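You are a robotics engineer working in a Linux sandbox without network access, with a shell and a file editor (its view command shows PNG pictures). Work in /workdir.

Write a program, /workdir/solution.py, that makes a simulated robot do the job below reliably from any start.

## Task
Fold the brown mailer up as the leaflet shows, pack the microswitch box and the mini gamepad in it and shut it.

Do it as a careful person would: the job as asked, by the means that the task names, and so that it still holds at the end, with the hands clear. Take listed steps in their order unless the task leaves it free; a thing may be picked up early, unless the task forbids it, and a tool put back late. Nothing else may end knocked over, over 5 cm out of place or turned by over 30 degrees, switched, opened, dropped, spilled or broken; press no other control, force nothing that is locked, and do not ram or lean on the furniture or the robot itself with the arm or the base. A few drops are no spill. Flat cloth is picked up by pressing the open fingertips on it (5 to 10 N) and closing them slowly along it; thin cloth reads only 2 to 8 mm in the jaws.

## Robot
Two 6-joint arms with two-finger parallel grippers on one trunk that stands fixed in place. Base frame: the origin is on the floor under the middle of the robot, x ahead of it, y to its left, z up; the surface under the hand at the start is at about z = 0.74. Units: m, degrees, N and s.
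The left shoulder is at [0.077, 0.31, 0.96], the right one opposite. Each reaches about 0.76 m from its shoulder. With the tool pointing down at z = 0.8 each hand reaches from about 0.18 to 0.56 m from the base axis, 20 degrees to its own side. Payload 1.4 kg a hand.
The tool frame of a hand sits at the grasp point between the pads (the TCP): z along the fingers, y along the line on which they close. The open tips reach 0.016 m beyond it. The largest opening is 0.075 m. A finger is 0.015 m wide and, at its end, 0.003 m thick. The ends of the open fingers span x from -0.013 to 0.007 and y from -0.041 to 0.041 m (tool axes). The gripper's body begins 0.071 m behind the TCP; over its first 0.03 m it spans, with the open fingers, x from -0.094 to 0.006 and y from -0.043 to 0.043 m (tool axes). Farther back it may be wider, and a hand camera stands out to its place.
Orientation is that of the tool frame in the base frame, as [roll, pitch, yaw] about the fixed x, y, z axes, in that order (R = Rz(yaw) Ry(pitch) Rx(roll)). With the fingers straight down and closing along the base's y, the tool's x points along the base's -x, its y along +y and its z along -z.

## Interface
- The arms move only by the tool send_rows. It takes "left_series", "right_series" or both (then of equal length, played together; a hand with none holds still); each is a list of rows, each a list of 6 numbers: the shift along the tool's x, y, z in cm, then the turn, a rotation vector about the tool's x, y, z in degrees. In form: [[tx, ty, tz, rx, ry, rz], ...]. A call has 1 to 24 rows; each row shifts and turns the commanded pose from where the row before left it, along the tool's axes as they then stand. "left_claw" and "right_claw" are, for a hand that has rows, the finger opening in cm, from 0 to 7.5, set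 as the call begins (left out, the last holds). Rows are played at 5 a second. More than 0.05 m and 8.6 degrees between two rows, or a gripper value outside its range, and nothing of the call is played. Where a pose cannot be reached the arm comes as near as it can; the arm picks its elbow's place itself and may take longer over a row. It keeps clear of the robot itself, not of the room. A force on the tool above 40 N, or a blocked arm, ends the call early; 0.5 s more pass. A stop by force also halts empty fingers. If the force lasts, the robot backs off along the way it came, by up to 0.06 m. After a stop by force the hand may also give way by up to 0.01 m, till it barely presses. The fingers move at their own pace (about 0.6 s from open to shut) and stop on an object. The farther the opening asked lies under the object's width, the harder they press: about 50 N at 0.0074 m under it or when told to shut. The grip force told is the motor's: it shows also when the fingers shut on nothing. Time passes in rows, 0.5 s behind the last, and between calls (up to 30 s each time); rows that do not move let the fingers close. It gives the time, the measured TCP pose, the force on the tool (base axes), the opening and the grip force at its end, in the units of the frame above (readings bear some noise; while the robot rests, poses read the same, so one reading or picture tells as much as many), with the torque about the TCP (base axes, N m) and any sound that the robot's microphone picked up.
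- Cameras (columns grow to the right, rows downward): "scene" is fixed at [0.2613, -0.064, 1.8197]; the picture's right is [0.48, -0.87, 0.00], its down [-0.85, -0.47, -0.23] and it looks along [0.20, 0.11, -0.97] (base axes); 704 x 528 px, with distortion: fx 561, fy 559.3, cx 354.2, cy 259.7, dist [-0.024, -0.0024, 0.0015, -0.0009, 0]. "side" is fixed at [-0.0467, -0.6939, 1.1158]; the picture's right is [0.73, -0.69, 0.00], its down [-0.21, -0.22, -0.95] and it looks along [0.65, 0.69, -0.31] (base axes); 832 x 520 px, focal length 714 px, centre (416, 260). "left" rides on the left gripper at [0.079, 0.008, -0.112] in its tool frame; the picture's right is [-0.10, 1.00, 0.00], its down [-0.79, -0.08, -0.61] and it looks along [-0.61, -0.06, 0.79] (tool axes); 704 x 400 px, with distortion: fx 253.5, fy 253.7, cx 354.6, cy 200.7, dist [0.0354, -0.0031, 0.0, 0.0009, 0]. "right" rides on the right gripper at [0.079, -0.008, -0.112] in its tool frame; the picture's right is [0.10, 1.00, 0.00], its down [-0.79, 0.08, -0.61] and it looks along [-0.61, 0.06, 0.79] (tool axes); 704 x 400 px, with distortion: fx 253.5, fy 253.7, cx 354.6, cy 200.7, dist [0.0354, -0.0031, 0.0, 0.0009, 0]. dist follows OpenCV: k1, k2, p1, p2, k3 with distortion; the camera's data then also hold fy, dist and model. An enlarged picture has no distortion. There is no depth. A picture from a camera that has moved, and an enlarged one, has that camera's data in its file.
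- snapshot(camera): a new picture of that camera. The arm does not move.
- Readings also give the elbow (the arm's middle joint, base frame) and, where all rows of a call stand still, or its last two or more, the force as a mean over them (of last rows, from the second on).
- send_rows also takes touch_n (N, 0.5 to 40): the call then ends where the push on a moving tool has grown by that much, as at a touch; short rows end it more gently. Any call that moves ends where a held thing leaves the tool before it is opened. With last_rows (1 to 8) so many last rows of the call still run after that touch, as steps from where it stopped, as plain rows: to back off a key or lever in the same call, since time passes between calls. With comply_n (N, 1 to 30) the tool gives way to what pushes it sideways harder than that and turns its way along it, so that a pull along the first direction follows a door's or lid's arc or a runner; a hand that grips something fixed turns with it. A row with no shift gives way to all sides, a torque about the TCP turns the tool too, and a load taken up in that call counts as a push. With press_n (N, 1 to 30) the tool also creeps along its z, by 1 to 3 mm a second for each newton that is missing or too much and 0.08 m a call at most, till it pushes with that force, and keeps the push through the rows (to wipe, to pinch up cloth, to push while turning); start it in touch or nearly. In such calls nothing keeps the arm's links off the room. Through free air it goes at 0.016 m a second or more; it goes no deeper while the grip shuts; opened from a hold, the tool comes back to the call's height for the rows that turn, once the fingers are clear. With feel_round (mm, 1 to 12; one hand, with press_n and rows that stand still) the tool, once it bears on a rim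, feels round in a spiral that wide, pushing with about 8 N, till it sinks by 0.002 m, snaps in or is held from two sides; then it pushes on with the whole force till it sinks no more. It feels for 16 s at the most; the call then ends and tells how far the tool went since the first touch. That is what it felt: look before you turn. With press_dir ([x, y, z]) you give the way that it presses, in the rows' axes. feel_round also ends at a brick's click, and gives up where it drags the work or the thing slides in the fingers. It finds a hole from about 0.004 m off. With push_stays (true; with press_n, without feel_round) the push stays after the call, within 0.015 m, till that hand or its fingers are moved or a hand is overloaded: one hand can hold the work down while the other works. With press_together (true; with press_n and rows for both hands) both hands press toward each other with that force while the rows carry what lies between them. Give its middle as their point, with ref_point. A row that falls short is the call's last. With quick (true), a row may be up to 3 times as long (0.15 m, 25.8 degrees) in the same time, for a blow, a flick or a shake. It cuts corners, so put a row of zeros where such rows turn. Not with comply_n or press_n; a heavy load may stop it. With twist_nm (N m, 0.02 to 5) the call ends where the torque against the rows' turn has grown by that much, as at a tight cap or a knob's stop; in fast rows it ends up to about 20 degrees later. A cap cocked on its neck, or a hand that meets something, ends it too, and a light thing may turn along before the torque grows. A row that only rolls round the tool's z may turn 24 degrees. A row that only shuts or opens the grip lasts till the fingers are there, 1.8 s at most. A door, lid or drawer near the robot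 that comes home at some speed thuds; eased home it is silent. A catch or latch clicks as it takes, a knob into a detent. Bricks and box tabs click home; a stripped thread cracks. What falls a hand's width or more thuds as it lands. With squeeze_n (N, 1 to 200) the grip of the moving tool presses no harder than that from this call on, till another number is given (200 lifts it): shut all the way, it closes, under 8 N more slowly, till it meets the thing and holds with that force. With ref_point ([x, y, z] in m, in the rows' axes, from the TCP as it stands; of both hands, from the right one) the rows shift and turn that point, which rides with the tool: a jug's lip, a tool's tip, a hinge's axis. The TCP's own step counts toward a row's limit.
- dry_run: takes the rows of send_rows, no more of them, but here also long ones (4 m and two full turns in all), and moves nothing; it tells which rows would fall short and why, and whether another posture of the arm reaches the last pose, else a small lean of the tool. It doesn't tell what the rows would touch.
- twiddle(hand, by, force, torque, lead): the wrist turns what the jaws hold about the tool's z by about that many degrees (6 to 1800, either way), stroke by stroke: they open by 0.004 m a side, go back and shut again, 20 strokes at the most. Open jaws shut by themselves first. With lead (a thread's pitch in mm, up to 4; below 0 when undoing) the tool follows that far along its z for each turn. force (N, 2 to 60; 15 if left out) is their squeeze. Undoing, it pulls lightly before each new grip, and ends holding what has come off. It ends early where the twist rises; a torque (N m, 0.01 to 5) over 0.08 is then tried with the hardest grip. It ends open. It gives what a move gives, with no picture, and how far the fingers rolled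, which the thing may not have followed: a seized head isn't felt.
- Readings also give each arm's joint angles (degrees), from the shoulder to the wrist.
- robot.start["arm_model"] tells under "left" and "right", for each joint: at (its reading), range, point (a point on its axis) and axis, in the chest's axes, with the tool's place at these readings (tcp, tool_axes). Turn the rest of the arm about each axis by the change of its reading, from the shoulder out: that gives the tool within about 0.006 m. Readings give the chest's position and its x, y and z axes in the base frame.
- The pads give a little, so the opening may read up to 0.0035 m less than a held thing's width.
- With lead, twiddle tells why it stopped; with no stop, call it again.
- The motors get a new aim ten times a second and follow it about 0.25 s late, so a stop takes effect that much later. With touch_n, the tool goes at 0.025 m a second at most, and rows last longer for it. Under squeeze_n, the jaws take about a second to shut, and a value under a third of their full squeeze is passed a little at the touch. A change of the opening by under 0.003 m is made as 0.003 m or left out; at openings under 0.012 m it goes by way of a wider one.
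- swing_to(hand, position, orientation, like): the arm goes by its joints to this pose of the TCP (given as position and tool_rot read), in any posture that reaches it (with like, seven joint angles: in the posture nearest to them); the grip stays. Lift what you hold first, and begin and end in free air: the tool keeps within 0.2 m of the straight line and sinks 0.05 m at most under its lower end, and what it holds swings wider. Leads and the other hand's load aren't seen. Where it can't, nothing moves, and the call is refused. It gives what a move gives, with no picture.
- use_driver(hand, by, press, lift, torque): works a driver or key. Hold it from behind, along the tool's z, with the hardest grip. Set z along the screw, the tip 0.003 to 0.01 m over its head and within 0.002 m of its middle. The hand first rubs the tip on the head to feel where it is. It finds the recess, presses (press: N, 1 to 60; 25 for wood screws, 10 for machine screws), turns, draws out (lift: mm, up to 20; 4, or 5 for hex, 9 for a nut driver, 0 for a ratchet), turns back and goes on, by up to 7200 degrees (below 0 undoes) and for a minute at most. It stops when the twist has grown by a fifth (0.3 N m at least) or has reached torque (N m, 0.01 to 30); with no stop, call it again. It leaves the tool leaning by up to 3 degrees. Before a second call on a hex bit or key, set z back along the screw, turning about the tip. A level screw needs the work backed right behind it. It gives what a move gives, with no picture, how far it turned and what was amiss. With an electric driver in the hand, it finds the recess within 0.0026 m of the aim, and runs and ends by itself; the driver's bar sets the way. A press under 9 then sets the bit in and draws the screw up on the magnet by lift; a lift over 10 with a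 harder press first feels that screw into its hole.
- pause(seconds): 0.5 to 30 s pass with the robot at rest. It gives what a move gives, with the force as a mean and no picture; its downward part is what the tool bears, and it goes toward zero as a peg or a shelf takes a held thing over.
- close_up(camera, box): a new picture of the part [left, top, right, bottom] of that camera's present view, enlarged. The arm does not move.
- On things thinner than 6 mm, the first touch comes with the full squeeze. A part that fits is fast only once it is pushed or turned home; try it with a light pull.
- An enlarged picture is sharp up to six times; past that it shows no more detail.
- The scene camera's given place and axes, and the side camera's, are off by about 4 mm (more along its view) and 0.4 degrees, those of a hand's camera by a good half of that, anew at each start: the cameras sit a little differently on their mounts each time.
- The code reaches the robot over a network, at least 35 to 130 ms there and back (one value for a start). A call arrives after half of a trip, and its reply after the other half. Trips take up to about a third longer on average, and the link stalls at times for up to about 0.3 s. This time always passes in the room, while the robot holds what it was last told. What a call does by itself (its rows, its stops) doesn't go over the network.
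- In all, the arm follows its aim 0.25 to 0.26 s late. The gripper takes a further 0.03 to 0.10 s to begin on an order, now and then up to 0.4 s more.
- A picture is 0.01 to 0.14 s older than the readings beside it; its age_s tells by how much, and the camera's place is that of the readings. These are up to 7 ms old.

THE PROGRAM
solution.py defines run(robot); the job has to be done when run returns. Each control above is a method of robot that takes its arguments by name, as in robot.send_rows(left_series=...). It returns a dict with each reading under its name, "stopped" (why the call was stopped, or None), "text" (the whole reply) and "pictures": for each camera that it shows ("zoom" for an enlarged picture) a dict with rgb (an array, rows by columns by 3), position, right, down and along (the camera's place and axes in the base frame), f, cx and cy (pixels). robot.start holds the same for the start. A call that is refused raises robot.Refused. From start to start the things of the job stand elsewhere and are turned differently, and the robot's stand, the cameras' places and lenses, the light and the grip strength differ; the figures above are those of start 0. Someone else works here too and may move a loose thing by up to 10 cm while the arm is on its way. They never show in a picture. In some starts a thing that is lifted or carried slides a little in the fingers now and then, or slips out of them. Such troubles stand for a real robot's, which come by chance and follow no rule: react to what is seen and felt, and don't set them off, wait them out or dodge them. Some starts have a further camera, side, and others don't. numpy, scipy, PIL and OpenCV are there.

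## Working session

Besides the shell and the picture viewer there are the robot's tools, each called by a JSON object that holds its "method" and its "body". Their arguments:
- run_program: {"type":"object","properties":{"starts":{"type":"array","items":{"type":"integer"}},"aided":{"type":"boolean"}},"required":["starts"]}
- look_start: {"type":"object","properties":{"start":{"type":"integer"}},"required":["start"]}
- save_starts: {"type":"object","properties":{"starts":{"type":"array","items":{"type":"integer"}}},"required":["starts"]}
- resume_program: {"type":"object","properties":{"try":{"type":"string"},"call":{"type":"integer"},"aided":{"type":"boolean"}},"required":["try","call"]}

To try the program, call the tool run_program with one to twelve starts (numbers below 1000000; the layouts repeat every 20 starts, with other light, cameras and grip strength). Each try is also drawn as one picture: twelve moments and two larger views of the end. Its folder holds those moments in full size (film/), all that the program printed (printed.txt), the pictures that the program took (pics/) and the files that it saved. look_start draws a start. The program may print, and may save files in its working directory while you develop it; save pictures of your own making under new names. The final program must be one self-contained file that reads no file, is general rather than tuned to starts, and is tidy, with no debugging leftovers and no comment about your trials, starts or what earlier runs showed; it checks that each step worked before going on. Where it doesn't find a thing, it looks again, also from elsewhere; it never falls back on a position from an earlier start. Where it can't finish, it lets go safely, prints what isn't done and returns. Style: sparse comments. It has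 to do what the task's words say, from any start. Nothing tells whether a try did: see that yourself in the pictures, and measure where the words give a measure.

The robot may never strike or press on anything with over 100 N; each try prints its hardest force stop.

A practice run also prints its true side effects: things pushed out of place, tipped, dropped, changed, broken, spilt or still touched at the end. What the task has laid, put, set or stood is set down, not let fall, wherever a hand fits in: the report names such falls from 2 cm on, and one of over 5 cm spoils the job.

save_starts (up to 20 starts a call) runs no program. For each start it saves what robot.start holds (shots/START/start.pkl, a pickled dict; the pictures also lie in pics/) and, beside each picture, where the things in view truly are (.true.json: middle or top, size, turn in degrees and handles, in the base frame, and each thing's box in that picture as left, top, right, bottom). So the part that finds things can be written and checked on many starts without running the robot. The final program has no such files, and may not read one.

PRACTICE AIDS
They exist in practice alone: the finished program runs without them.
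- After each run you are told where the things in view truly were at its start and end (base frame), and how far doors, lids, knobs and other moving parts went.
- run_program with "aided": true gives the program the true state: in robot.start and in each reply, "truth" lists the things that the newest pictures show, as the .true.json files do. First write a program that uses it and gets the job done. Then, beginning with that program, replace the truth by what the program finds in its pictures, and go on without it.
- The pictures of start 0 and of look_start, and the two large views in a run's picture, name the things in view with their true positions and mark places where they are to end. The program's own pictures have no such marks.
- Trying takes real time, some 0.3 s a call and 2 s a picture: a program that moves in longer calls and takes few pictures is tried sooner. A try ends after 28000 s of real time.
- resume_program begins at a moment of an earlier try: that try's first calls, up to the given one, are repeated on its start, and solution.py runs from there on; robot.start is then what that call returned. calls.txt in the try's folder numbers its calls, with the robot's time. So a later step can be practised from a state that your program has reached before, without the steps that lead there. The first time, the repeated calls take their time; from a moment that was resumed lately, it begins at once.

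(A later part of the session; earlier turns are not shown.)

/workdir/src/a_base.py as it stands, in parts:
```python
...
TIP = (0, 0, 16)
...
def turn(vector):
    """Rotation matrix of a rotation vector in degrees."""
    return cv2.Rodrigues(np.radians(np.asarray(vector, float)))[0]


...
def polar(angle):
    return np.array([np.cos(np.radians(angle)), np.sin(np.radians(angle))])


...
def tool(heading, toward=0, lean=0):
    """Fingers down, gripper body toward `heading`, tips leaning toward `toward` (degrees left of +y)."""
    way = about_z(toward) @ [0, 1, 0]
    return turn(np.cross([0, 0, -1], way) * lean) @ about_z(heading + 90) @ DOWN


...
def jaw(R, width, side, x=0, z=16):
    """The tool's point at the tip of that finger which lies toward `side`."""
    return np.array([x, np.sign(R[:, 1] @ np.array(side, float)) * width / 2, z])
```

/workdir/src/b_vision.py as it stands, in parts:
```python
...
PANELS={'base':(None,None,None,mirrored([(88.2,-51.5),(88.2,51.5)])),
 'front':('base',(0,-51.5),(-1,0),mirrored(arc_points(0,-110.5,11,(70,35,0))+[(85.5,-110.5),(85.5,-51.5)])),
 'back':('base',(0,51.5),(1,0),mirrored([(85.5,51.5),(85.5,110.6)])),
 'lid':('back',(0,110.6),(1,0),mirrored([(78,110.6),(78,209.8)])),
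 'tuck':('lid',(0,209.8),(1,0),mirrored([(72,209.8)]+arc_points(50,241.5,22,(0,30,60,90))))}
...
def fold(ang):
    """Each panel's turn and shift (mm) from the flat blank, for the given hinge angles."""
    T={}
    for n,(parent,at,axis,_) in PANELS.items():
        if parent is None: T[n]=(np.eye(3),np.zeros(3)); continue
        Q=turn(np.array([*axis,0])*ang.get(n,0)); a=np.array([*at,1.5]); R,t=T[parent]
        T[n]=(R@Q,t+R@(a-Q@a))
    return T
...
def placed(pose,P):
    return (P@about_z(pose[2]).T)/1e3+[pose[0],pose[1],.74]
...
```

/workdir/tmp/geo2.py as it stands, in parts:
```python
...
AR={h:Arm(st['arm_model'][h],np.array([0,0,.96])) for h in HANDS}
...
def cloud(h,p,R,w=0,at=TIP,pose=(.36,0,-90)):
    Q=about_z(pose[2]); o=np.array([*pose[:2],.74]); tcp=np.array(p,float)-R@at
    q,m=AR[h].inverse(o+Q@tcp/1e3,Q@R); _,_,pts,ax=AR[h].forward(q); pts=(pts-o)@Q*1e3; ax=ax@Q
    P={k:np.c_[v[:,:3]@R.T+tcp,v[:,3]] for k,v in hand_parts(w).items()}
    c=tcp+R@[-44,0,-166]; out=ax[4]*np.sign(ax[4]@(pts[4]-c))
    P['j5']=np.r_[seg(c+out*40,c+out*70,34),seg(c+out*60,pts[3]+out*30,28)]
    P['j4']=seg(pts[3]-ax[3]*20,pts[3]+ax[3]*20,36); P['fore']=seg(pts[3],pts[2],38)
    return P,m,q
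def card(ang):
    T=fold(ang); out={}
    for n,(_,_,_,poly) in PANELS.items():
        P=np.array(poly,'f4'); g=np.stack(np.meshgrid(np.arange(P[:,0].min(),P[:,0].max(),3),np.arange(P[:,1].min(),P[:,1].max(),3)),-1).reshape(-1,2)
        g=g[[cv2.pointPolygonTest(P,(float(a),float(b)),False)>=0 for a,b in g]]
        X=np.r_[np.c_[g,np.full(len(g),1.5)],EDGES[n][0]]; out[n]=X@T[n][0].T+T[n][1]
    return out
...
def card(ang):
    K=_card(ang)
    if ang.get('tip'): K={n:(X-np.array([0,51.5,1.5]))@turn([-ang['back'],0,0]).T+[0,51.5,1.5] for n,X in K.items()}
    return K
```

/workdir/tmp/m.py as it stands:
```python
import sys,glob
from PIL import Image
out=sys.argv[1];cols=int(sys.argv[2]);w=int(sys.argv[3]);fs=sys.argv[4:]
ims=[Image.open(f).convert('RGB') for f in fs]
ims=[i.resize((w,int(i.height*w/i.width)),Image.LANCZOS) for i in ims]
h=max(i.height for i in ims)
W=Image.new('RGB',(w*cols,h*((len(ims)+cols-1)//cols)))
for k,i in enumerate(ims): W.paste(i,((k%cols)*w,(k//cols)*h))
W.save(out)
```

```bash
cd /workdir; cat src/b_vision.py; cat dev/g3.py; cat mk.py; cat show.sh
```

```text
def mirrored(half):
    return half + [(-x, y) for x, y in half[::-1]]
def arc_points(cx, cy, r, angles):
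    return [(cx + r*np.cos(np.radians(a)), cy + r*np.sin(np.radians(a))) for a in angles]
EAR=[(84.8,55),(128.5,55),(132.5,59),(132.5,93.5),(108,107.5),(84.8,107.5)]
PANELS={'base':(None,None,None,mirrored([(88.2,-51.5),(88.2,51.5)])),
 'front':('base',(0,-51.5),(-1,0),mirrored(arc_points(0,-110.5,11,(70,35,0))+[(85.5,-110.5),(85.5,-51.5)])),
 'back':('base',(0,51.5),(1,0),mirrored([(85.5,51.5),(85.5,110.6)])),
 'lid':('back',(0,110.6),(1,0),mirrored([(78,110.6),(78,209.8)])),
 'tuck':('lid',(0,209.8),(1,0),mirrored([(72,209.8)]+arc_points(50,241.5,22,(0,30,60,90))))}
for s,n in ((1,'R'),(-1,'L')):
    for name,parent,x,poly in (('fear','front',84.8,[(x,-y) for x,y in EAR]),('bear','back',84.8,EAR),
        ('wing','lid',76.7,[(76.7,113),(90,116),(104,126),(127,156),(127,187),(78,203.5),(76.7,203.5)]),
        ('outer','base',88.2,[(88.2,-53),(147.4,-53),(147.4,53),(88.2,53)]),
        ('top','outer'+n,147.4,[(147.4,-48.5),(154.1,-48.5),(154.1,48.5),(147.4,48.5)]),
        ('inner','top'+n,154.1,[(154.1,-48.5),(211.5,-46),(211.5,-8),(214,-8),(214,8),(211.5,8),(211.5,46),(154.1,48.5)])):
        PANELS[name+n]=(parent,(s*x,0),(0,-s),[(s*u,v) for u,v in poly])
def fold(ang):
    """Each panel's turn and shift (mm) from the flat blank, for the given hinge angles."""
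    T={}
    for n,(parent,at,axis,_) in PANELS.items():
        if parent is None: T[n]=(np.eye(3),np.zeros(3)); continue
        Q=turn(np.array([*axis,0])*ang.get(n,0)); a=np.array([*at,1.5]); R,t=T[parent]
        T[n]=(R@Q,t+R@(a-Q@a))
    return T
def edge_samples(gap=4.):
    out={}
    for n,(_,_,_,poly) in PANELS.items():
        P=np.array(poly,float)
        if cv2.contourArea(P.astype('f4'),True)<0: P=P[::-1]
        pts,tan=[],[]
        for a,b in zip(P,np.roll(P,-1,0)):
            L=np.linalg.norm(b-a); k=int(L/gap)
            for u in (np.arange(k)+.5)/max(k,1): pts.append([*(a+u*(b-a)),1.5]); tan.append([*((b-a)/L),0])
        out[n]=(np.array(pts),np.array(tan))
    return out
EDGES=edge_samples()
def placed(pose,P):
    return (P@about_z(pose[2]).T)/1e3+[pose[0],pose[1],.74]
def silhouette(cam,pose,ang,scale=1):
    m=np.zeros([k*scale for k in cam['rgb'].shape[:2]],'u1'); T=fold(ang)
    for n,(_,_,_,poly) in PANELS.items():
        P=np.array(poly,float); P=np.concatenate([np.linspace(a,b,4,endpoint=False) for a,b in zip(P,np.roll(P,-1,0))])
        for z in (0,1.5,3):
            W=placed(pose,np.c_[P,np.full(len(P),z)]@T[n][0].T+T[n][1])
            W=W[(W-cam['position'])@cam['along']>.02]
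            if len(W)>2: cv2.fillPoly(m,[np.clip((project(cam,W)*scale+(scale-1)/2)*16,-1e6,1e6).astype('i4')],1,shift=4)
    return m
def sample(img,uv):
    uv=np.asarray(uv,'f4'); f=uv.reshape(-1,uv.shape[-2],2)
    return cv2.remap(img,f[...,0].copy(),f[...,1].copy(),cv2.INTER_LINEAR,borderMode=cv2.BORDER_REPLICATE).reshape(uv.shape[:-1]+img.shape[2:])
def outline(cam,pose,ang):
    """Points on the mailer's outline in this picture: panel, flat place, pixel, outward direction."""
    T=fold(ang); m=silhouette(cam,pose,ang).astype('f4'); H,W=m.shape; names,flat,pix,nor=[],[],[],[]
    for n,(P,t) in EDGES.items():
        pr=lambda X:project(cam,placed(pose,X@T[n][0].T+T[n][1]))
        uv=pr(P); d=pr(P+.5*t)-uv; o=np.c_[d[:,1],-d[:,0]]; o/=np.linalg.norm(o,axis=1)[:,None]+1e-9
        o*=np.sign(np.sum((pr(P+.5*np.c_[t[:,1],-t[:,0],t[:,2]])-uv)*o,1))[:,None]
        X=P.copy(); X[:,2]+=1.5*np.sign(np.sum((pr(P+[0,0,1])-uv)*o,1)); uv=pr(X)
        front=(placed(pose,X@T[n][0].T+T[n][1])-cam['position'])@cam['along']>.03
        ok=front&(uv>4).all(1)&(uv<[W-5,H-5]).all(1)
        ok&=sample(m,uv[:,None]+np.array([2.5,4,6])[:,None]*o[:,None]).max(1)<.3
        names+=[n]*ok.sum(); flat.append(X[ok]); pix.append(uv[ok]); nor.append(o[ok])
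    return np.array(names),np.concatenate(flat),np.concatenate(pix),np.concatenate(nor)
def brownness(rgb):
    f=cv2.GaussianBlur(rgb.astype('f4'),(0,0),.7); return (f[...,0]-f[...,2])/(f.sum(2)+30),f.mean(2)
def search(cam,uv,o,w):
    if 'br' not in cam: cam['br'],cam['lum']=brownness(cam['rgb'])
    s=np.arange(-w-3,w+3.1,.5); L=uv[:,None]+s[:,None]*o[:,None]
    c=sample(cam['br'],L); lum=sample(cam['lum'],L)
    g=(c[:,:-12]+c[:,2:-10]+c[:,4:-8]-c[:,8:-4]-c[:,10:-2]-c[:,12:])/3
    g=g*(lum[:,12:]>.5*lum[:,:-12])*(c[:,:-12]>.08)
    k=np.clip((g*(1-.3*(s[6:-6]/w)**2)).argmax(1),1,g.shape[1]-2); i=np.arange(len(k))
    a,b,d=g[i,k-1],g[i,k],g[i,k+1]
    return s[6:-6][k]+.5*np.clip(.5*(a-d)/np.minimum(a-2*b+d,-1e-6),-1,1),b>.06
def pnp(cam,pose):
    x=np.zeros(6); cam['br'],cam['lum']=brownness(cam['rgb'])
    for w in (25,20,14,10,6,4,3,3):
        n,X,uv,o=outline(nudged(cam,x),pose,{}); d,ok=search(cam,uv,o,w)
        X,uv,o,d=X[ok],uv[ok],o[ok],d[ok]; Wp=placed(pose,X)
        r=least_squares(lambda x:np.r_[np.sum((project(nudged(cam,x),Wp)-uv)*o,1)-d,x/np.r_[10,10,10,4,4,4]*w*.3],x,loss='cauchy',f_scale=w*.15); x=r.x
    return x,r.fun[:-6],X,uv,o,d,np.linalg.inv(r.jac.T@r.jac)

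def calibrate(rig,views,pose):
    seen=[]
    for cam in views:
        c=rig.corrected(cam); x,res=pnp(c,pose)[:2]
        if len(res)>100 and np.median(abs(res))<.6:
            c=nudged(c,x); Q=about_z(pose[2]).T
            seen.append((cam,Q@(c['position']-[*pose[:2],TABLE]),Q@axes_of(c),rig.arms[cam['name']].sag(cam['joints']) if cam['name'] in HANDS else None))
    names=list(HANDS)+list(rig.fixed); spread=[Arm.SPREAD]*2+[np.array([4,4,4,.4,.4,.4])]*len(rig.fixed)
    cut=np.cumsum([3]+[len(s) for s in spread])
    def parts(u): return pose+u[:3]*[.01,.01,1],{n:u[a:b]*s for n,s,a,b in zip(names,spread,cut,cut[1:])}
    def miss(u):
        at,errors=parts(u); Q=about_z(at[2]); out=[]
        for cam,p,R,sag in seen:
            c=rig.corrected(cam,errors[cam['name']],sag); w=turn_of(axes_of(c)@(Q@R).T)
            d=c['position']-[*at[:2],TABLE]-Q@p; far=cam['name'] not in HANDS
            if far: d=d+np.cross(np.radians(w),-Q@p); out+=[d*1e3/[.5,.5,3],w/[.5,.5,.1]]
            else: out+=[d*1e3/.7,w/.14]
        return np.concatenate(out+[u[3:]])
    r=least_squares(miss,np.zeros(cut[-1]),loss='soft_l1',f_scale=2)
    at,errors=parts(r.x)
    for n,e in errors.items():
        if n in HANDS: rig.arms[n].error=e
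        else: rig.mounts[n]=e
    log('calib',len(seen),len(views),at,np.round(r.fun[:6*len(seen)].reshape(-1,6).std(0),2),{n:np.round(e,1) for n,e in errors.items()})
    return at
class Pusher:
    def __init__(s,job,hand,X,R,at,y0,r,z0=0): s.__dict__.update(locals())
    def W(s,y,z,f=(0,0)): return s.job.aim(s.hand,(s.X,y,z),s.R,(0,*f),s.at)
    def arc(s,t,N=0,T=0,back=0,up=0):
        c,n=polar(t); return s.W(s.y0-s.r*c-back,s.z0+s.r*n+up,(N*c+T*n,-N*n+T*c))
    def go(s,way,tag='',step=12,**k): s.job.rig.move({s.hand:way},step=step,**k); rep(s.job,s.hand,tag,s.at)
def t1(job):
    rig=job.rig; A=lambda n='back':rig.robot.angles()[n]
    R=tool(90,0,11); P=Pusher(job,'right',36,R,jaw(R,30,(0,-1,0)),51.5,162)
    rig.move({'right':P.W(-122,40)},claws={'right':30})
    job.hold('left',(-18,100),tool(-90,-85,38),(1,-2,-15)); rep(job,'left','hold')
    rig.move({'right':P.W(-120,10)}); P.go(P.W(-120,0,(0,-3)),'table',4)
    P.z0=job.tip('right',P.at)[2]; P.go(P.W(-108,P.z0,(5,-2)),'slide',4)
    P.r=51.5-job.tip('right',P.at)[1]
    P.go([P.arc(0,7,-1),P.arc(10,7,1.5)]+[P.arc(t,7,2.2) for t in (20,28,36)],36,8); assert A()>20
    P.go([P.arc(30,5,1),P.arc(20,2,0),P.arc(20,-3,0)],'back',15)
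    P.R=tool(90,55,30); P.X=38; P.at=jaw(P.R,9,(0,1,0),0,3); P.r=162; P.z0=0
    rig.move({'right':P.arc(22,back=20)},claws={'right':0}); th=A(); P.go(P.arc(max(th,6),back=10),'behind')
    P.go([P.arc(u,4,min(2.2,(u-th)/10)) for u in np.linspace(th,75,7)],75); assert A()>55
    P.go([P.arc(t,2,1) for t in (65,50,40)]+[P.arc(35,back=45)],'back',15)
    h,p,R=job.spot; d=1e3*(.35-job.pose[0])
    rig.move({h:job.aim(h,p,R,(0,0,-4))},step=10); rig.move({h:job.aim(h,p+[0,d,0],R,(0,-3,-4))},step=8); job.spot=h,job.tip(h),R
    job.release(); job.locate(); rep(job,'left','rel'); save(job,'t1')
def t2(job):
    rig=job.rig; A=lambda n='back':rig.robot.angles()[n]
    R=tool(90,60,30); P=Pusher(job,'right',45,R,jaw(R,9,(0,1,0),0,3),51.5,162)
    job.hold('left',(-40,232),tool(-90,-80,38),(0,-1,-10),35); rep(job,'left','hold')
    P.go([P.arc(A(),back=10)]+[P.arc(u,3,u/35) for u in (40,50,65,80)],80)
    P.r=146; P.at=jaw(R,4,(0,1,0))
    for t in (105,130,140): P.go([P.arc(u,2,2.4) for u in (t-10,t)],t)
    rig.move({'left':[job.aim('left',p,job.spot[2]) for p in ((-40,232,3),(-45,235,20),(-200,220,60))]},step=25); rep(job,'right','free',P.at)
    for t in (150,155): P.go(P.arc(t,2,2.6),t)
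    see(job,'side',(0,100,40),.4)
    rig.robot.pause(seconds=10); rep(job,'right','held',P.at)
    P.go([P.arc(t,1,1) for t in (135,120,105,90,80)]+[P.arc(65),P.arc(65,back=10,up=50)],'back',20)
    rig.move({'left':job.parked('left')})
    see(job,'scene',(0,60,60),.6); job.locate(); log(job.pose); save(job,'t2')
def t3(job):
    rig=job.rig; A=lambda n='back':rig.robot.angles()[n]
    th=A(); P=Pusher(job,'right',28,tool(90,0,90-th),np.array([0,0,16.]),51.5,200)
    a=P.arc(th); P.r=124
    rig.move({'right':[a,P.arc(th)]},claws={'right':45},step=20); rig.grip('right',0); rep(job,'right','pinched',P.at)
    P.at=np.array([0,0,37.]); P.r=103; way=[]
    for u in np.linspace(0,1,9)[1:]:
        P.R=tool(90,0,(90-th)*(1-u)-12*u); c,s=polar(th*(1-u)); way.append(P.W(51.5-103*c,1.5+103*s,(0,-6)))
        if u in(.25,.5,.75,1): P.go(way,u,10); way=[]
    see(job,'side',(0,0,60),.5)
    rig.grip('right',60); p=job.tip('right',P.at); P.go([P.W(p[1]-10,p[2]+3),P.W(p[1]-15,p[2]+60)],'open',15)
    job.locate(); save(job,'t3')
def t4(job):
    rig=job.rig; A=lambda n='front':rig.robot.angles()[n]
    R=tool(100,75,36); P=Pusher(job,'right',48,R,jaw(R,9,(0,1,0),0,3),-51.5,59)
    rig.move({'right':P.arc(A(),back=14,up=35)},claws={'right':0})
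    job.hold('left',(-50,18),tool(-90,-80,38),(0,-2,-14)); rep(job,'left','hold')
    rig.move({'right':P.arc(A(),back=12)})
    P.go([P.arc(t,3,t/16) for t in (60,75,90)],90,8)
    P.r=47; P.at=jaw(R,4,(0,1,0))
    for t in (115,135,150,158): P.go([P.arc(u,3,7.5) for u in (t-8,t)],t,8)
    see(job,'side',(0,0,60),.4)
    rig.robot.pause(seconds=10); rep(job,'right','held',P.at)
    P.go([P.arc(t,0,(t-80)/12) for t in (135,115,95,80,65)]+[P.arc(65,back=5,up=50)],'back')
    job.release(); see(job,'side',(0,0,60),.5); job.locate(); save(job,'t4')
def script(job):
    t1(job); t2(job); t3(job); t4(job)
import sys,glob,base64,pickle,subprocess,os
# mk.py script [run ck]
st=''
if len(sys.argv)>2:
    d=glob.glob(f'runs/{int(sys.argv[2]):03d}_*')[0]; raw=open(f'{d}/ck_{sys.argv[3]}.pkl','rb').read(); st=base64.b64encode(raw).decode(); print(os.path.basename(d),'call',pickle.loads(raw)['n'])
s=''.join(open(f).read()+'\n\n' for f in sorted(glob.glob('src/[a-d]_*.py')))+open(f'dev/{sys.argv[1]}.py').read()+f'\nSTATE="{st}"\n'
open('solution.py','w').write(s)
subprocess.run(['python3','-c',"import runpy; runpy.run_path('/workdir/solution.py')"],cwd='/tmp')
d=$(ls -d runs/* | tail -1); echo $d; cat $d/log.txt; python3 tmp/m.py tmp/a.png ${2:-2} ${3:-500} $(ls $d/pics/*.png | grep -v /000_ | tail -${1:-4})
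```

```bash
cd /workdir; cat tmp/geo2.py; cat tmp/dry.py; cat runs/038_start7/log.txt; ls runs/038_start7 runs/038_start7/pics
```

```text
import pickle
log=print
for f in ('a_base','b_vision'): exec(open(f'/workdir/src/{f}.py').read())
from scipy.spatial import cKDTree
np.set_printoptions(precision=0,suppress=True,linewidth=200)
st=pickle.load(open('/workdir/shots/7/start.pkl','rb'))
AR={h:Arm(st['arm_model'][h],np.array([0,0,.96])) for h in HANDS}
def seg(a,b,r,n=None):
    a,b=np.array(a,float),np.array(b,float); n=n or int(np.linalg.norm(b-a)/max(4,r*.5))+2
    return np.c_[np.linspace(a,b,n),np.full(n,r)]
def hand_parts(w):
    F=[]
    for z in np.arange(16,-62,-3.):
        x0=np.interp(-z,[-16,3,22,35,48],[-6,-25,-45,-60,-94]); t=np.interp(-z,[-16,10,45,62],[2,7,23,25])
        for x in np.linspace(x0,6,int((6-x0)/4)+2):
            tt=t*np.interp(x,[-94,-40,6],[.3,.8,1])
            for s in (1,-1): F+=[(x,s*w/2,z,0),(x,s*(w/2+tt),z,0)]
    B=[(x,y,z,0) for x in np.linspace(-94,6,18) for y in np.linspace(-1,1,15)*max(40,w/2+23) for z in (-62,-71,-80)]
    return {'finger':np.array(F),'body':np.array(B),'motor':seg((-44,0,-100),(-44,0,-175),30),'cam':np.r_[seg((-15,0,-105),(70,0,-118),9),[[85,0,-118,24]]]}
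def cloud(h,p,R,w=0,at=TIP,pose=(.36,0,-90)):
    Q=about_z(pose[2]); o=np.array([*pose[:2],.74]); tcp=np.array(p,float)-R@at
    q,m=AR[h].inverse(o+Q@tcp/1e3,Q@R); _,_,pts,ax=AR[h].forward(q); pts=(pts-o)@Q*1e3; ax=ax@Q
    P={k:np.c_[v[:,:3]@R.T+tcp,v[:,3]] for k,v in hand_parts(w).items()}
    c=tcp+R@[-44,0,-166]; out=ax[4]*np.sign(ax[4]@(pts[4]-c))
    P['j5']=np.r_[seg(c+out*40,c+out*70,34),seg(c+out*60,pts[3]+out*30,28)]
    P['j4']=seg(pts[3]-ax[3]*20,pts[3]+ax[3]*20,36); P['fore']=seg(pts[3],pts[2],38)
    return P,m,q
def card(ang):
    T=fold(ang); out={}
    for n,(_,_,_,poly) in PANELS.items():
        P=np.array(poly,'f4'); g=np.stack(np.meshgrid(np.arange(P[:,0].min(),P[:,0].max(),3),np.arange(P[:,1].min(),P[:,1].max(),3)),-1).reshape(-1,2)
        g=g[[cv2.pointPolygonTest(P,(float(a),float(b)),False)>=0 for a,b in g]]
        X=np.r_[np.c_[g,np.full(len(g),1.5)],EDGES[n][0]]; out[n]=X@T[n][0].T+T[n][1]
    return out
def chk(tag='',ang=None,pose=(.36,0,-90),lim=12,**hands):
    C={h:cloud(h,*v,pose=pose) for h,v in hands.items()}; s=tag+':'; K=card(ang) if ang is not None else {}
    for h,(P,m,q) in C.items():
        s+=f' [{h[0]} ik {m:.0f}'
        for k,v in P.items():
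            z=(v[:,2]-v[:,3]).min()
            if k!='finger' and z<lim or z<-3: s+=f' {k}-table {z:.0f}'
            W=placed(pose,v[:,:3])*1e3; d=np.hypot(np.maximum(W[:,0]-120,0),np.maximum(abs(W[:,2]-895)-25,0))-v[:,3]
            if d.min()<lim: s+=f' {k}-chest {d.min():.0f}'
            for n,X in K.items():
                d=(cKDTree(X).query(v[:,:3])[0]-v[:,3]).min()-1.5
                if d<(lim if k!='finger' else 4): s+=f' {k}-{n} {d:.0f}'
        s+=']'
    if len(C)==2:
        best=min(((np.linalg.norm(a[:,None,:3]-b[None,:,:3],axis=2)-a[:,None,3]-b[None,:,3]).min(),k,l) for k,a in C['left'][0].items() for l,b in C['right'][0].items() for a,b in [(a[::3] if len(a)>200 else a,b[::3] if len(b)>200 else b)])
        s+=' arms %.0f %s-%s'%best
    print(s); return C,K
def draw(sets,f='/workdir/tmp/a.png'):
    rows=[]
    for C,K in sets:
        r=[]
        for V,o in (([[1,0,0],[0,0,-1],[0,-1,0]],(250,300)),([[0,1,0],[0,0,-1],[1,0,0]],(250,300)),([[1,0,0],[0,-1,0],[0,0,1]],(250,170))):
            V=np.array(V); im=np.full((320,500,3),255,'u1'); L=[]
            for i,(n,X) in enumerate(K.items()): L+=[(*x,1.5,(60+i*7,120+i*23%60,200-i*31%70)) for x in X@V.T]
            for h,(P,_,_) in C.items():
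                for j,v in enumerate(P.values()): L+=[(*x,max(rr,1.5),(200-j*15,90+j*15,40) if h=='left' else (40+j*15,160-j*12,40+j*10)) for x,rr in zip(v[:,:3]@V.T,v[:,3])]
            for x,y,z,rr,c in sorted(L,key=lambda a:a[2]): cv2.circle(im,(int(x+o[0]),int(y+o[1])),int(rr+.5),c,-1)
            r.append(im)
        rows.append(np.hstack(r))
    cv2.imwrite(f,np.vstack(rows))
def jaw(R,w,d,x=0): return np.array([x,np.sign(R[:,1]@np.array(d,float))*w/2,16])
_card=card
def card(ang):
    K=_card(ang)
    if ang.get('tip'): K={n:(X-np.array([0,51.5,1.5]))@turn([-ang['back'],0,0]).T+[0,51.5,1.5] for n,X in K.items()}
    return K
# offline run of solution.py's script with an ideal robot: reports reach and arm-arm margins.  usage: dry.py [back=80 ...]
import sys,os,pickle,io,traceback
os.chdir('/tmp')
G={}; exec(open('/workdir/tmp/geo2.py').read(),G)
N={'__name__':'s'}; exec(compile(open('/workdir/solution.py').read(),'solution.py','exec'),N)
np=N['np']; Rig,Arm,Spy=N['Rig'],N['Arm'],N['Spy']; N['log']=lambda *a:None
ANG={a.split('=')[0]:float(a.split('=')[1]) for a in sys.argv[1:]}
class D(dict):
    def __missing__(s,k): return 0
class Fake:
    start=dict(G['st'],truth=[],text=''); Refused=Exception
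    def __getattr__(s,k): return lambda **a:dict(Fake.start,pictures={},stopped=None)
cmd=Arm.command
Arm.command=lambda s,p,R,*a,**k:(*cmd(s,p,R,*a,**k),p,R)
TRUE={}; W={'left':0,'right':0}; seen=set()
def where():
    return '/'.join(str(f.lineno) for f in traceback.extract_stack() if f.filename=='solution.py')
def warn(key,s):
    if key not in seen: seen.add(key); print(where(),s)
def move(s,ways,step=0,swing=0,claws=None,**o):
    ways={h:w if isinstance(w,list) else [w] for h,w in ways.items()}; W.update(claws or {})
    for i in range(max(map(len,ways.values()))):
        old=dict(TRUE)
        for h,w in ways.items():
            x=w[min(i,len(w)-1)]; s.aim[h]=x[:2]
            if len(x)>3: TRUE[h]=x[3:5]
            if len(x)>2 and x[2]<6: warn((where(),h),f'{h} point {i} margin {x[2]:.0f}')
        if len(TRUE)==2 and len(old)==2:
            for u in (.5,1):
                C={}
                for h in TRUE:
                    p=old[h][0]+u*(TRUE[h][0]-old[h][0]); R=old[h][1]@N['turn'](u*N['turn_of'](old[h][1].T@TRUE[h][1]))
                    C[h]=G['cloud'](h,(p-[0,0,.74])*1e3,R,W[h],np.zeros(3),(0,0,0))[0]
                    for k,v in C[h].items():
                        if k!='finger' and (v[:,2]-v[:,3]).min()<10: warn((where(),h,k),f'{h} {k} over table {(v[:,2]-v[:,3]).min():.0f}')
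                        d=np.hypot(np.maximum(v[:,0]-150,0),np.maximum(v[:,2]-175,0))-v[:,3]
                        if d.min()<5: warn((where(),h,k,'c'),f'{h} {k} chest {d.min():.0f}')
                best=min(((np.linalg.norm(a[:,None,:3]-b[None,:,:3],axis=2)-a[:,None,3]-b[None,:,3]).min(),k,l) for k,a in C['left'].items() for l,b in C['right'].items() for a,b in [(a[::5] if len(a)>200 else a,b[::5] if len(b)>200 else b)])
                if best[0]<22: warn((where(),'a'),'point %d arms %.0f %s-%s'%(i,*best))
    return True
Rig.move=move; Rig.pose=lambda s,h:TRUE.get(h,s.aim[h]); Rig.picture=lambda *a,**k:None; Rig.width=lambda s,h:W[h]
Spy.angles=lambda s:D(ANG); Spy.show=lambda s:''; N['Job'].locate=lambda s,*a,**k:None; N['save']=lambda *a:None; N['time_']=0
job=N['begin'](Fake())
if 'x' in ANG: job.pose=np.array([ANG['x'],ANG.get('y',0),ANG.get('yaw',-90)])
N['script'](job); print('dry ok')
hold l [-18.  97.  10.] F [  1.   1. -15.] w0  | 0.381 -0.004 -87
table r [  35. -122.    1.] F [ 0. -0. -5.] w30  | 0.381 -0.004 -87
slide r [  36. -110.    1.] F [ 0.  5. -1.] w30  | 0.382 -0.005 -87
36 r [ 42. -80.  93.] F [-6. 11. -1.] w30 back=32 front=7 | 0.392 -0.006 -85 tilt 33
back r [  39. -115.   56.] F [ 1. -2. -0.] w30 back=6 | 0.384 -0.007 -85 tilt 7
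behind r [  37. -119.   20.] F [-0.  1. -2.] w0 back=6 | 0.384 -0.007 -85 tilt 7
75 r [ 37.  11. 155.] F [-0.  4. -1.] w0 back=73 front=4 | 0.420 -0.004 -85 tilt 73
back r [  39. -127.   93.] F [ 5. -5.  1.] w0 back=31 front=1 | 0.391 -0.006 -85 tilt 31
rel l [-21.  95.  76.] F [ 0. -1.  3.] w0 back=28 front=1 | 0.360 0.005 -92 tilt 29
== checkpoint t1 44 68.5 back=28 front=1 | 0.360 0.005 -92 tilt 29
hold l [-39. 229.  10.] F [ -1.  -3. -10.] w0 back=28 front=1 | 0.360 0.005 -92 tilt 29
80 r [ 46.  27. 160.] F [-2.  4.  1.] w0 back=72 front=3 lid=7 | 0.397 0.003 -92 tilt 80
105 r [ 47.  86. 137.] F [-1.  5. -0.] w0 back=95 front=3 lid=9 tuck=2 | 0.422 0.002 -92 tilt 106
130 r [ 49. 133. 102.] F [-2.  7. -1.] w0 back=124 front=3 lid=8 | 0.441 0.001 -92 tilt 132
140 r [ 49. 143.  86.] F [-5. 12. -3.] w0 back=135 front=-2 lid=5 | 0.446 0.001 -92 tilt 140
free r [ 49. 144.  87.] F [-3.  7. -2.] w0 back=135 lid=6 | 0.446 0.001 -92 tilt 141
150 r [ 48. 167.  70.] F [ 2. -3. -3.] w0 back=138 bearR=-4 front=3 lid=18 | 0.457 0.001 -92 tilt 157
155 r [ 48. 175.  60.] F [ 2. -3. -2.] w0 back=139 bearR=-6 front=3 lid=26 | 0.462 0.001 -92 tilt 166
held r [ 48. 175.  60.] F [ 2. -3. -2.] w0 back=140 bearR=-6 front=3 lid=26 | 0.463 0.001 -92 tilt 166
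back r [ 45. -21. 180.] F [ 0. -2.  1.] w0 front=2 | 0.402 0.000 -90 tilt 82
[  0.354   0.002 -90.185]
== checkpoint t2 59 109.4 back=82 front=2 lid=12 | 0.402 0.000 -90 tilt 82
pinched r [ 26.  32. 126.] F [-1.  1. -0.] w2 back=81 front=1 lid=11 | 0.401 0.000 -90 tilt 81
0.25 r [26. 13. 99.] F [-3.  4. -6.] w2 back=72 front=15 lid=11 | 0.389 0.000 -90 tilt 69
0.5 r [ 26. -29.  70.] F [-1.  0. -5.] w2 back=71 front=52 lid=11 | 0.368 0.000 -90 tilt 40
0.75 r [ 26. -48.  32.] F [-4.  5. -3.] w2 back=71 front=80 lid=11 | 0.360 0.001 -90 tilt 17
1.0 r [ 24. -50.   3.] F [ 0.  1. -7.] w2 back=71 front=100 lid=11 | 0.359 0.002 -90
open r [ 30. -67.  49.] F [-0.  0.  1.] w60 back=72 front=50 lid=11 | 0.380 0.002 -87
== checkpoint t3 68 122.9 back=72 front=50 lid=11 | 0.380 0.002 -87
hold l [-52.  17.  10.] F [ -0.  -1. -14.] w0 back=72 front=50 lid=11 | 0.380 0.002 -87
90 r [ 49. -44.  62.] F [-2.  8. -1.] w0 back=72 front=97 lid=11 | 0.384 0.001 -84
115 r [ 53. -25.  42.] F [-0.  4. -3.] w0 back=72 front=108 | 0.391 0.000 -79
135 r [ 62. -34.  20.] F [-1.  5. -2.] w0 back=72 front=95 lid=11 | 0.392 0.000 -78
150 r [ 68. -39.   3.] F [ 0.  4. -4.] w0 back=72 fearR=3 front=93 lid=11 | 0.392 0.000 -78
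158 r [ 67. -40.   3.] F [-1. -1. -8.] w0 back=72 fearR=3 front=94 lid=11 | 0.392 0.000 -78
held r [ 67. -40.   3.] F [-1. -1. -8.] w0 back=72 fearR=3 front=94 lid=11 | 0.392 0.000 -78
back r [ 49. -79.  91.] F [ 1. -2.  5.] w0 back=72 fearR=1 front=57 lid=11 | 0.398 0.000 -73
== checkpoint t4 83 162.3 back=72 fearR=1 front=57 lid=11 | 0.398 0.000 -73
== checkpoint end 83 162.3 back=72 fearR=1 front=57 lid=11 | 0.398 0.000 -73
runs/038_start7:
calls.txt
ck_end.pkl
ck_t1.pkl
ck_t2.pkl
ck_t3.pkl
ck_t4.pkl
film
film.png
log.txt
pics
printed.txt
solution.py

runs/038_start7/pics:
035_zoom.json
035_zoom.png
072_zoom.json
072_zoom.png
078_zoom.json
078_zoom.png
086_zoom.json
086_zoom.png
102_zoom.json
102_zoom.png
107_zoom.json
107_zoom.png
```

View /workdir/tmp/a.png

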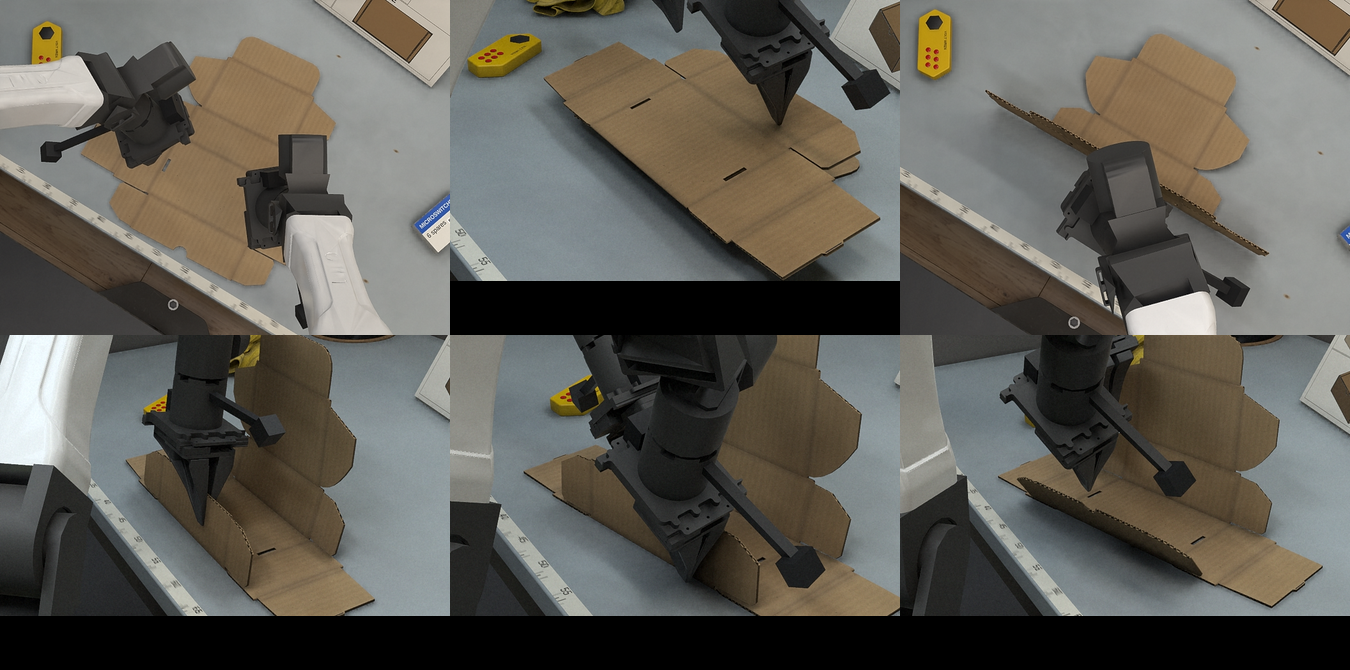

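View /workdir/start0/pics/000_scene.png

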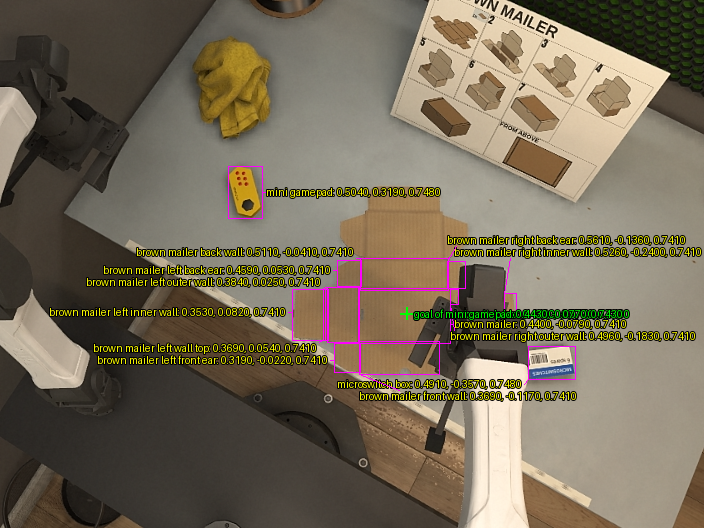

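```bash
cd /workdir
cat > tmp/opt.py <<'E'
exec(open('/workdir/tmp/geo2.py').read())
from itertools import product
POLY={n:cv2.convexHull(np.array(v[3],'f4'))[:,0].astype(float) for n,v in PANELS.items()}
def dist(V,ang):
    T=fold(ang); out={}
    for n,P in POLY.items():
        L=(V[:,:3]-T[n][1])@T[n][0]; e=np.roll(P,-1,0)-P; nr=np.c_[e[:,1],-e[:,0]]/np.linalg.norm(e,axis=1)[:,None]
        d=np.maximum((L[:,:2]@nr.T-(P*nr).sum(1)).max(1),0); out[n]=np.hypot(d,np.maximum(abs(L[:,2]-1.5)-1.5,0))-V[:,3]
    return out
import functools
hand_parts=functools.lru_cache(None)(hand_parts)
def ev(h,p,R,ang,w=0,at=TIP,other=None,skip=(),pose=(.37,0,-90),near=14):
    P,m,q=cloud(h,p,R,w,np.array(at,float),pose); V=np.concatenate(list(P.values())); part=np.concatenate([[k]*len(v) for k,v in P.items()])
    far=np.linalg.norm(V[:,:3]-p,axis=1)>near; r={'ik':m}
    r['table']=(V[:,2]-V[:,3])[part!='finger'].min()
    W=placed(pose,V[:,:3])*1e3; r['chest']=(np.hypot(np.maximum(W[:,0]-150,0),np.maximum(W[:,2]-915,0))-V[:,3]).min()
    for n,d in dist(V[far],ang).items():
        if n not in skip: r[n+':'+part[far][d.argmin()]]=d.min()
    if other is not None:
        O=np.concatenate([v[::5] if len(v)>200 else v for v in cloud(*other,pose=pose)[0].values()]); U=V[::3]
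        r['arm']=(np.linalg.norm(U[:,None,:3]-O[None,:,:3],axis=2)-U[:,None,3]-O[None,:,3]).min()-12
    return r
def worst(r,n=3): return ' '.join('%s %.0f'%kv for kv in sorted(r.items(),key=lambda kv:kv[1])[:n])
def scan(h,states,grid,top=6,**k):
    res=[]
    for g in grid:
        R=tool(*g); r={}
        for p,ang in states:
            for n,v in ev(h,np.array(p,float),R,ang,**k).items(): r[n]=min(v,r.get(n,1e9))
            if r['ik']<0: break
        res.append((min(r.values()),g,r))
    for m,g,r in sorted(res,key=lambda a:-a[0])[:top]: print('  ',g,worst(r,4))
def ear(side,wall,phi,r,z,th=90,off=5):
    n=('fear' if wall=='front' else 'bear')+side; T=fold({wall:th,n:phi})[n]; s=1 if side=='R' else -1
    return T[0]@[s*(84.8+r),(-1 if wall=='front' else 1)*(51.5+z),-off]+T[1]
E
cat > tmp/t.py <<'E'
exec(open('/workdir/tmp/opt.py').read())
print(AR['right'].limits.T)
L=('left',(-40,-51.5,22),tool(-90,-90,38),2,np.array(TIP,float))
print('holder',worst(ev(*L[:3],dict(back=84,front=90),2,skip=('front',)),6))
grid=list(product(range(-60,161,30),range(0,181,30),(20,35,50,60)))
for rng in ((0,30,60,90,120),(50,90,125,155)):
    print('back ear',rng); scan('right',[(ear('R','back',a,32,22,85),dict(back=85,front=90,bearR=a)) for a in rng],grid,other=L,skip=('bearR',))
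print('front ear'); scan('right',[(ear('R','front',a,30,30),dict(back=85,front=90,fearR=a,bearR=60)) for a in (0,45,90,125,155)],grid,other=L,skip=('fearR',))
E
time python3 tmp/t.py
```

```text
[[-148.  -88.    2.  -88.    2. -118.]
 [ 173.  118.  175.   88.  178.  118.]]
holder fearL:finger 6 base:finger 25 tuck:j5 40 outerL:finger 44 ik 44 innerL:cam 48
back ear (0, 30, 60, 90, 120)
   (-30, 60, 60) back:finger 20 wingR:body 20 outerR:finger 22 innerR:body 24
   (-60, 60, 50) table 10 innerR:body 11 fearR:body 13 outerR:finger 19
   (-60, 60, 35) wingR:body 8 back:finger 22 outerR:finger 23 base:finger 25
   (-30, 30, 50) fearR:body 7 wingR:body 16 fearR:cam 18 front:body 22
   (-60, 30, 35) wingR:body 7 fearR:body 10 front:body 21 back:finger 25
   (-30, 60, 50) wingR:body 7 back:finger 18 outerR:finger 24 lid:finger 25
back ear (50, 90, 125, 155)
   (0, 0, 50) front:body 14 fearR:finger 16 back:finger 17 lid:finger 17
   (120, 60, 35) wingR:body 13 back:finger 16 lid:body 16 front:body 18
   (90, 60, 50) fearR:body 10 front:body 16 wingR:body 17 back:finger 18
   (30, 30, 50) wingR:body 8 front:body 11 fearR:finger 13 fearR:body 14
   (90, 60, 35) wingR:body 8 lid:body 12 tuck:j5 16 back:finger 17
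   (-60, 60, 50) back:finger 8 wingR:body 10 innerR:body 10 table 13
front ear
   (-60, 90, 20) front:finger 6 bearR:finger 11 wingR:body 19 lid:j5 19
   (120, 120, 50) wingR:j5 6 ik 6 wingR:body 9 bearR:finger 9
   (-60, 120, 20) wingR:body 5 bearR:finger 6 lid:j5 11 front:finger 12
   (90, 90, 50) front:finger 5 bearR:finger 21 innerR:cam 26 table 29
   (90, 90, 35) front:finger 5 arm 18 tuck:j5 23 bearR:finger 25
   (-60, 90, 35) front:finger 4 bearR:finger 12 wingR:j5 17 outerR:finger 27
real	1m11.733s
user	0m59.087s
sys	0m9.288s
```

```bash
cd /workdir; cat > tmp/t.py <<'E'
exec(open('/workdir/tmp/opt.py').read())
# T2 holder vs plate
for g in ((-90,-80,38),(-90,-95,38),(-70,-90,38),(-45,-90,35),(0,-90,30),(-110,-95,38)):
  for p in ((-40,235,4),(-40,248,4)):
    c,s=polar(148); O=('right',(45,51.5-92*c,92*s),tool(90,60,30),0,np.array(TIP,float))
    import copy
    V=np.concatenate(list(cloud('left',p,tool(*g),0,np.array(TIP,float),(.35,0,-90))[0].values())); K=card(dict(back=148,tip=1))
    d=min((cKDTree(K[n]).query(V[:,:3])[0]-V[:,3]).min() for n in('front','fearL','base'))
    r=ev('left',np.array(p,float),tool(*g),{},other=O,pose=(.35,0,-90),skip=list(PANELS)); print(g,p,'plate %.0f'%d,worst(r))
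L=('left',(-40,-51.5,22),tool(-90,-90,38),2,np.array(TIP,float))
for a,g in ((0,(-30,60,58)),(45,(-30,60,58)),(90,(-15,40,52)),(125,(0,15,50)),(155,(0,0,50))):
    print(a,worst(ev('right',ear('R','back',a,32,22,85),tool(*g),dict(back=85,front=90,bearR=a,fearR=70),other=L,skip=('bearR',)),4))
def chain(al,ps,d,y):
    T=fold(dict(outerR=al,topR=ps/2,innerR=ps/2))['innerR']; return T[0]@[154.1+d,y,0]+T[1]
def RR(side,back): return turn([0,side,0])@tool(0,0,back)
for al,ps,d,side,back,w in ((0,0,60,48,0,0),(30,0,57,48,15,0),(60,0,45,48,20,0),(90,0,42,35,28,0),(90,45,40,25,30,45),(90,90,38,20,30,45),(90,120,38,10,30,45),(90,140,42,0,30,45),(90,180,40,0,30,10)):
    R=RR(side,back); print(al,ps,worst(ev('right',chain(al,ps,d,-10)+[0,0,4*(al==0)],R,dict(back=85,front=90,bearR=88,fearR=88,outerR=al,topR=ps/2,innerR=ps/2),w,jaw(R,w+4,(-1,0,0)),other=L,skip=('innerR','fearR','bearR')),4))
E
time python3 tmp/t.py
```

```text
(-90, -80, 38) (-40, 235, 4) plate 1 table 34 arm 43 ik 48
(-90, -80, 38) (-40, 248, 4) plate 9 table 34 ik 38 arm 53
(-90, -95, 38) (-40, 235, 4) plate 11 ik -19 table 33 arm 56
(-90, -95, 38) (-40, 248, 4) plate 24 ik -31 table 33 arm 68
(-70, -90, 38) (-40, 235, 4) plate 9 ik -18 table 36 arm 79
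(-70, -90, 38) (-40, 248, 4) plate 21 ik -30 table 36 arm 91
(-45, -90, 35) (-40, 235, 4) plate 10 ik -35 table 49 arm 101
(-45, -90, 35) (-40, 248, 4) plate 13 ik -47 table 49 arm 110
(0, -90, 30) (-40, 235, 4) plate 22 ik -46 table 52 arm 95
(0, -90, 30) (-40, 248, 4) plate 17 ik -58 table 52 arm 99
(-110, -95, 38) (-40, 235, 4) plate 1 ik -1 table 35 arm 49
(-110, -95, 38) (-40, 248, 4) plate 9 ik -17 table 35 arm 56
0 outerR:finger 23 topR:finger 27 innerR:body 27 table 30
45 outerR:finger 24 topR:finger 29 innerR:body 29 table 32
90 fearR:finger 5 wingR:body 16 outerR:finger 25 ik 26
125 fearR:finger 1 front:body 16 wingR:finger 23 table 25
155 fearR:body 13 back:finger 17 lid:finger 17 wingR:finger 20
0 0 table 25 ik 41 topR:finger 66 outerR:finger 73
30 0 ik 40 topR:finger 67 chest 69 outerR:finger 73
60 0 ik 34 topR:finger 53 outerR:finger 59 chest 60
90 0 ik 33 topR:finger 46 chest 48 wingR:finger 50
90 45 topR:finger 14 outerR:finger 16 ik 36 front:finger 36
90 90 outerR:finger 0 topR:finger 4 front:finger 23 wingR:finger 25
90 120 outerR:finger 5 topR:finger 10 front:finger 19 wingR:finger 24
90 140 outerR:finger 11 topR:finger 12 front:finger 14 lid:finger 23
90 180 topR:finger 0 outerR:finger 2 front:finger 9 base:finger 16
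real	0m1.943s
user	0m1.583s
sys	0m0.232s
```

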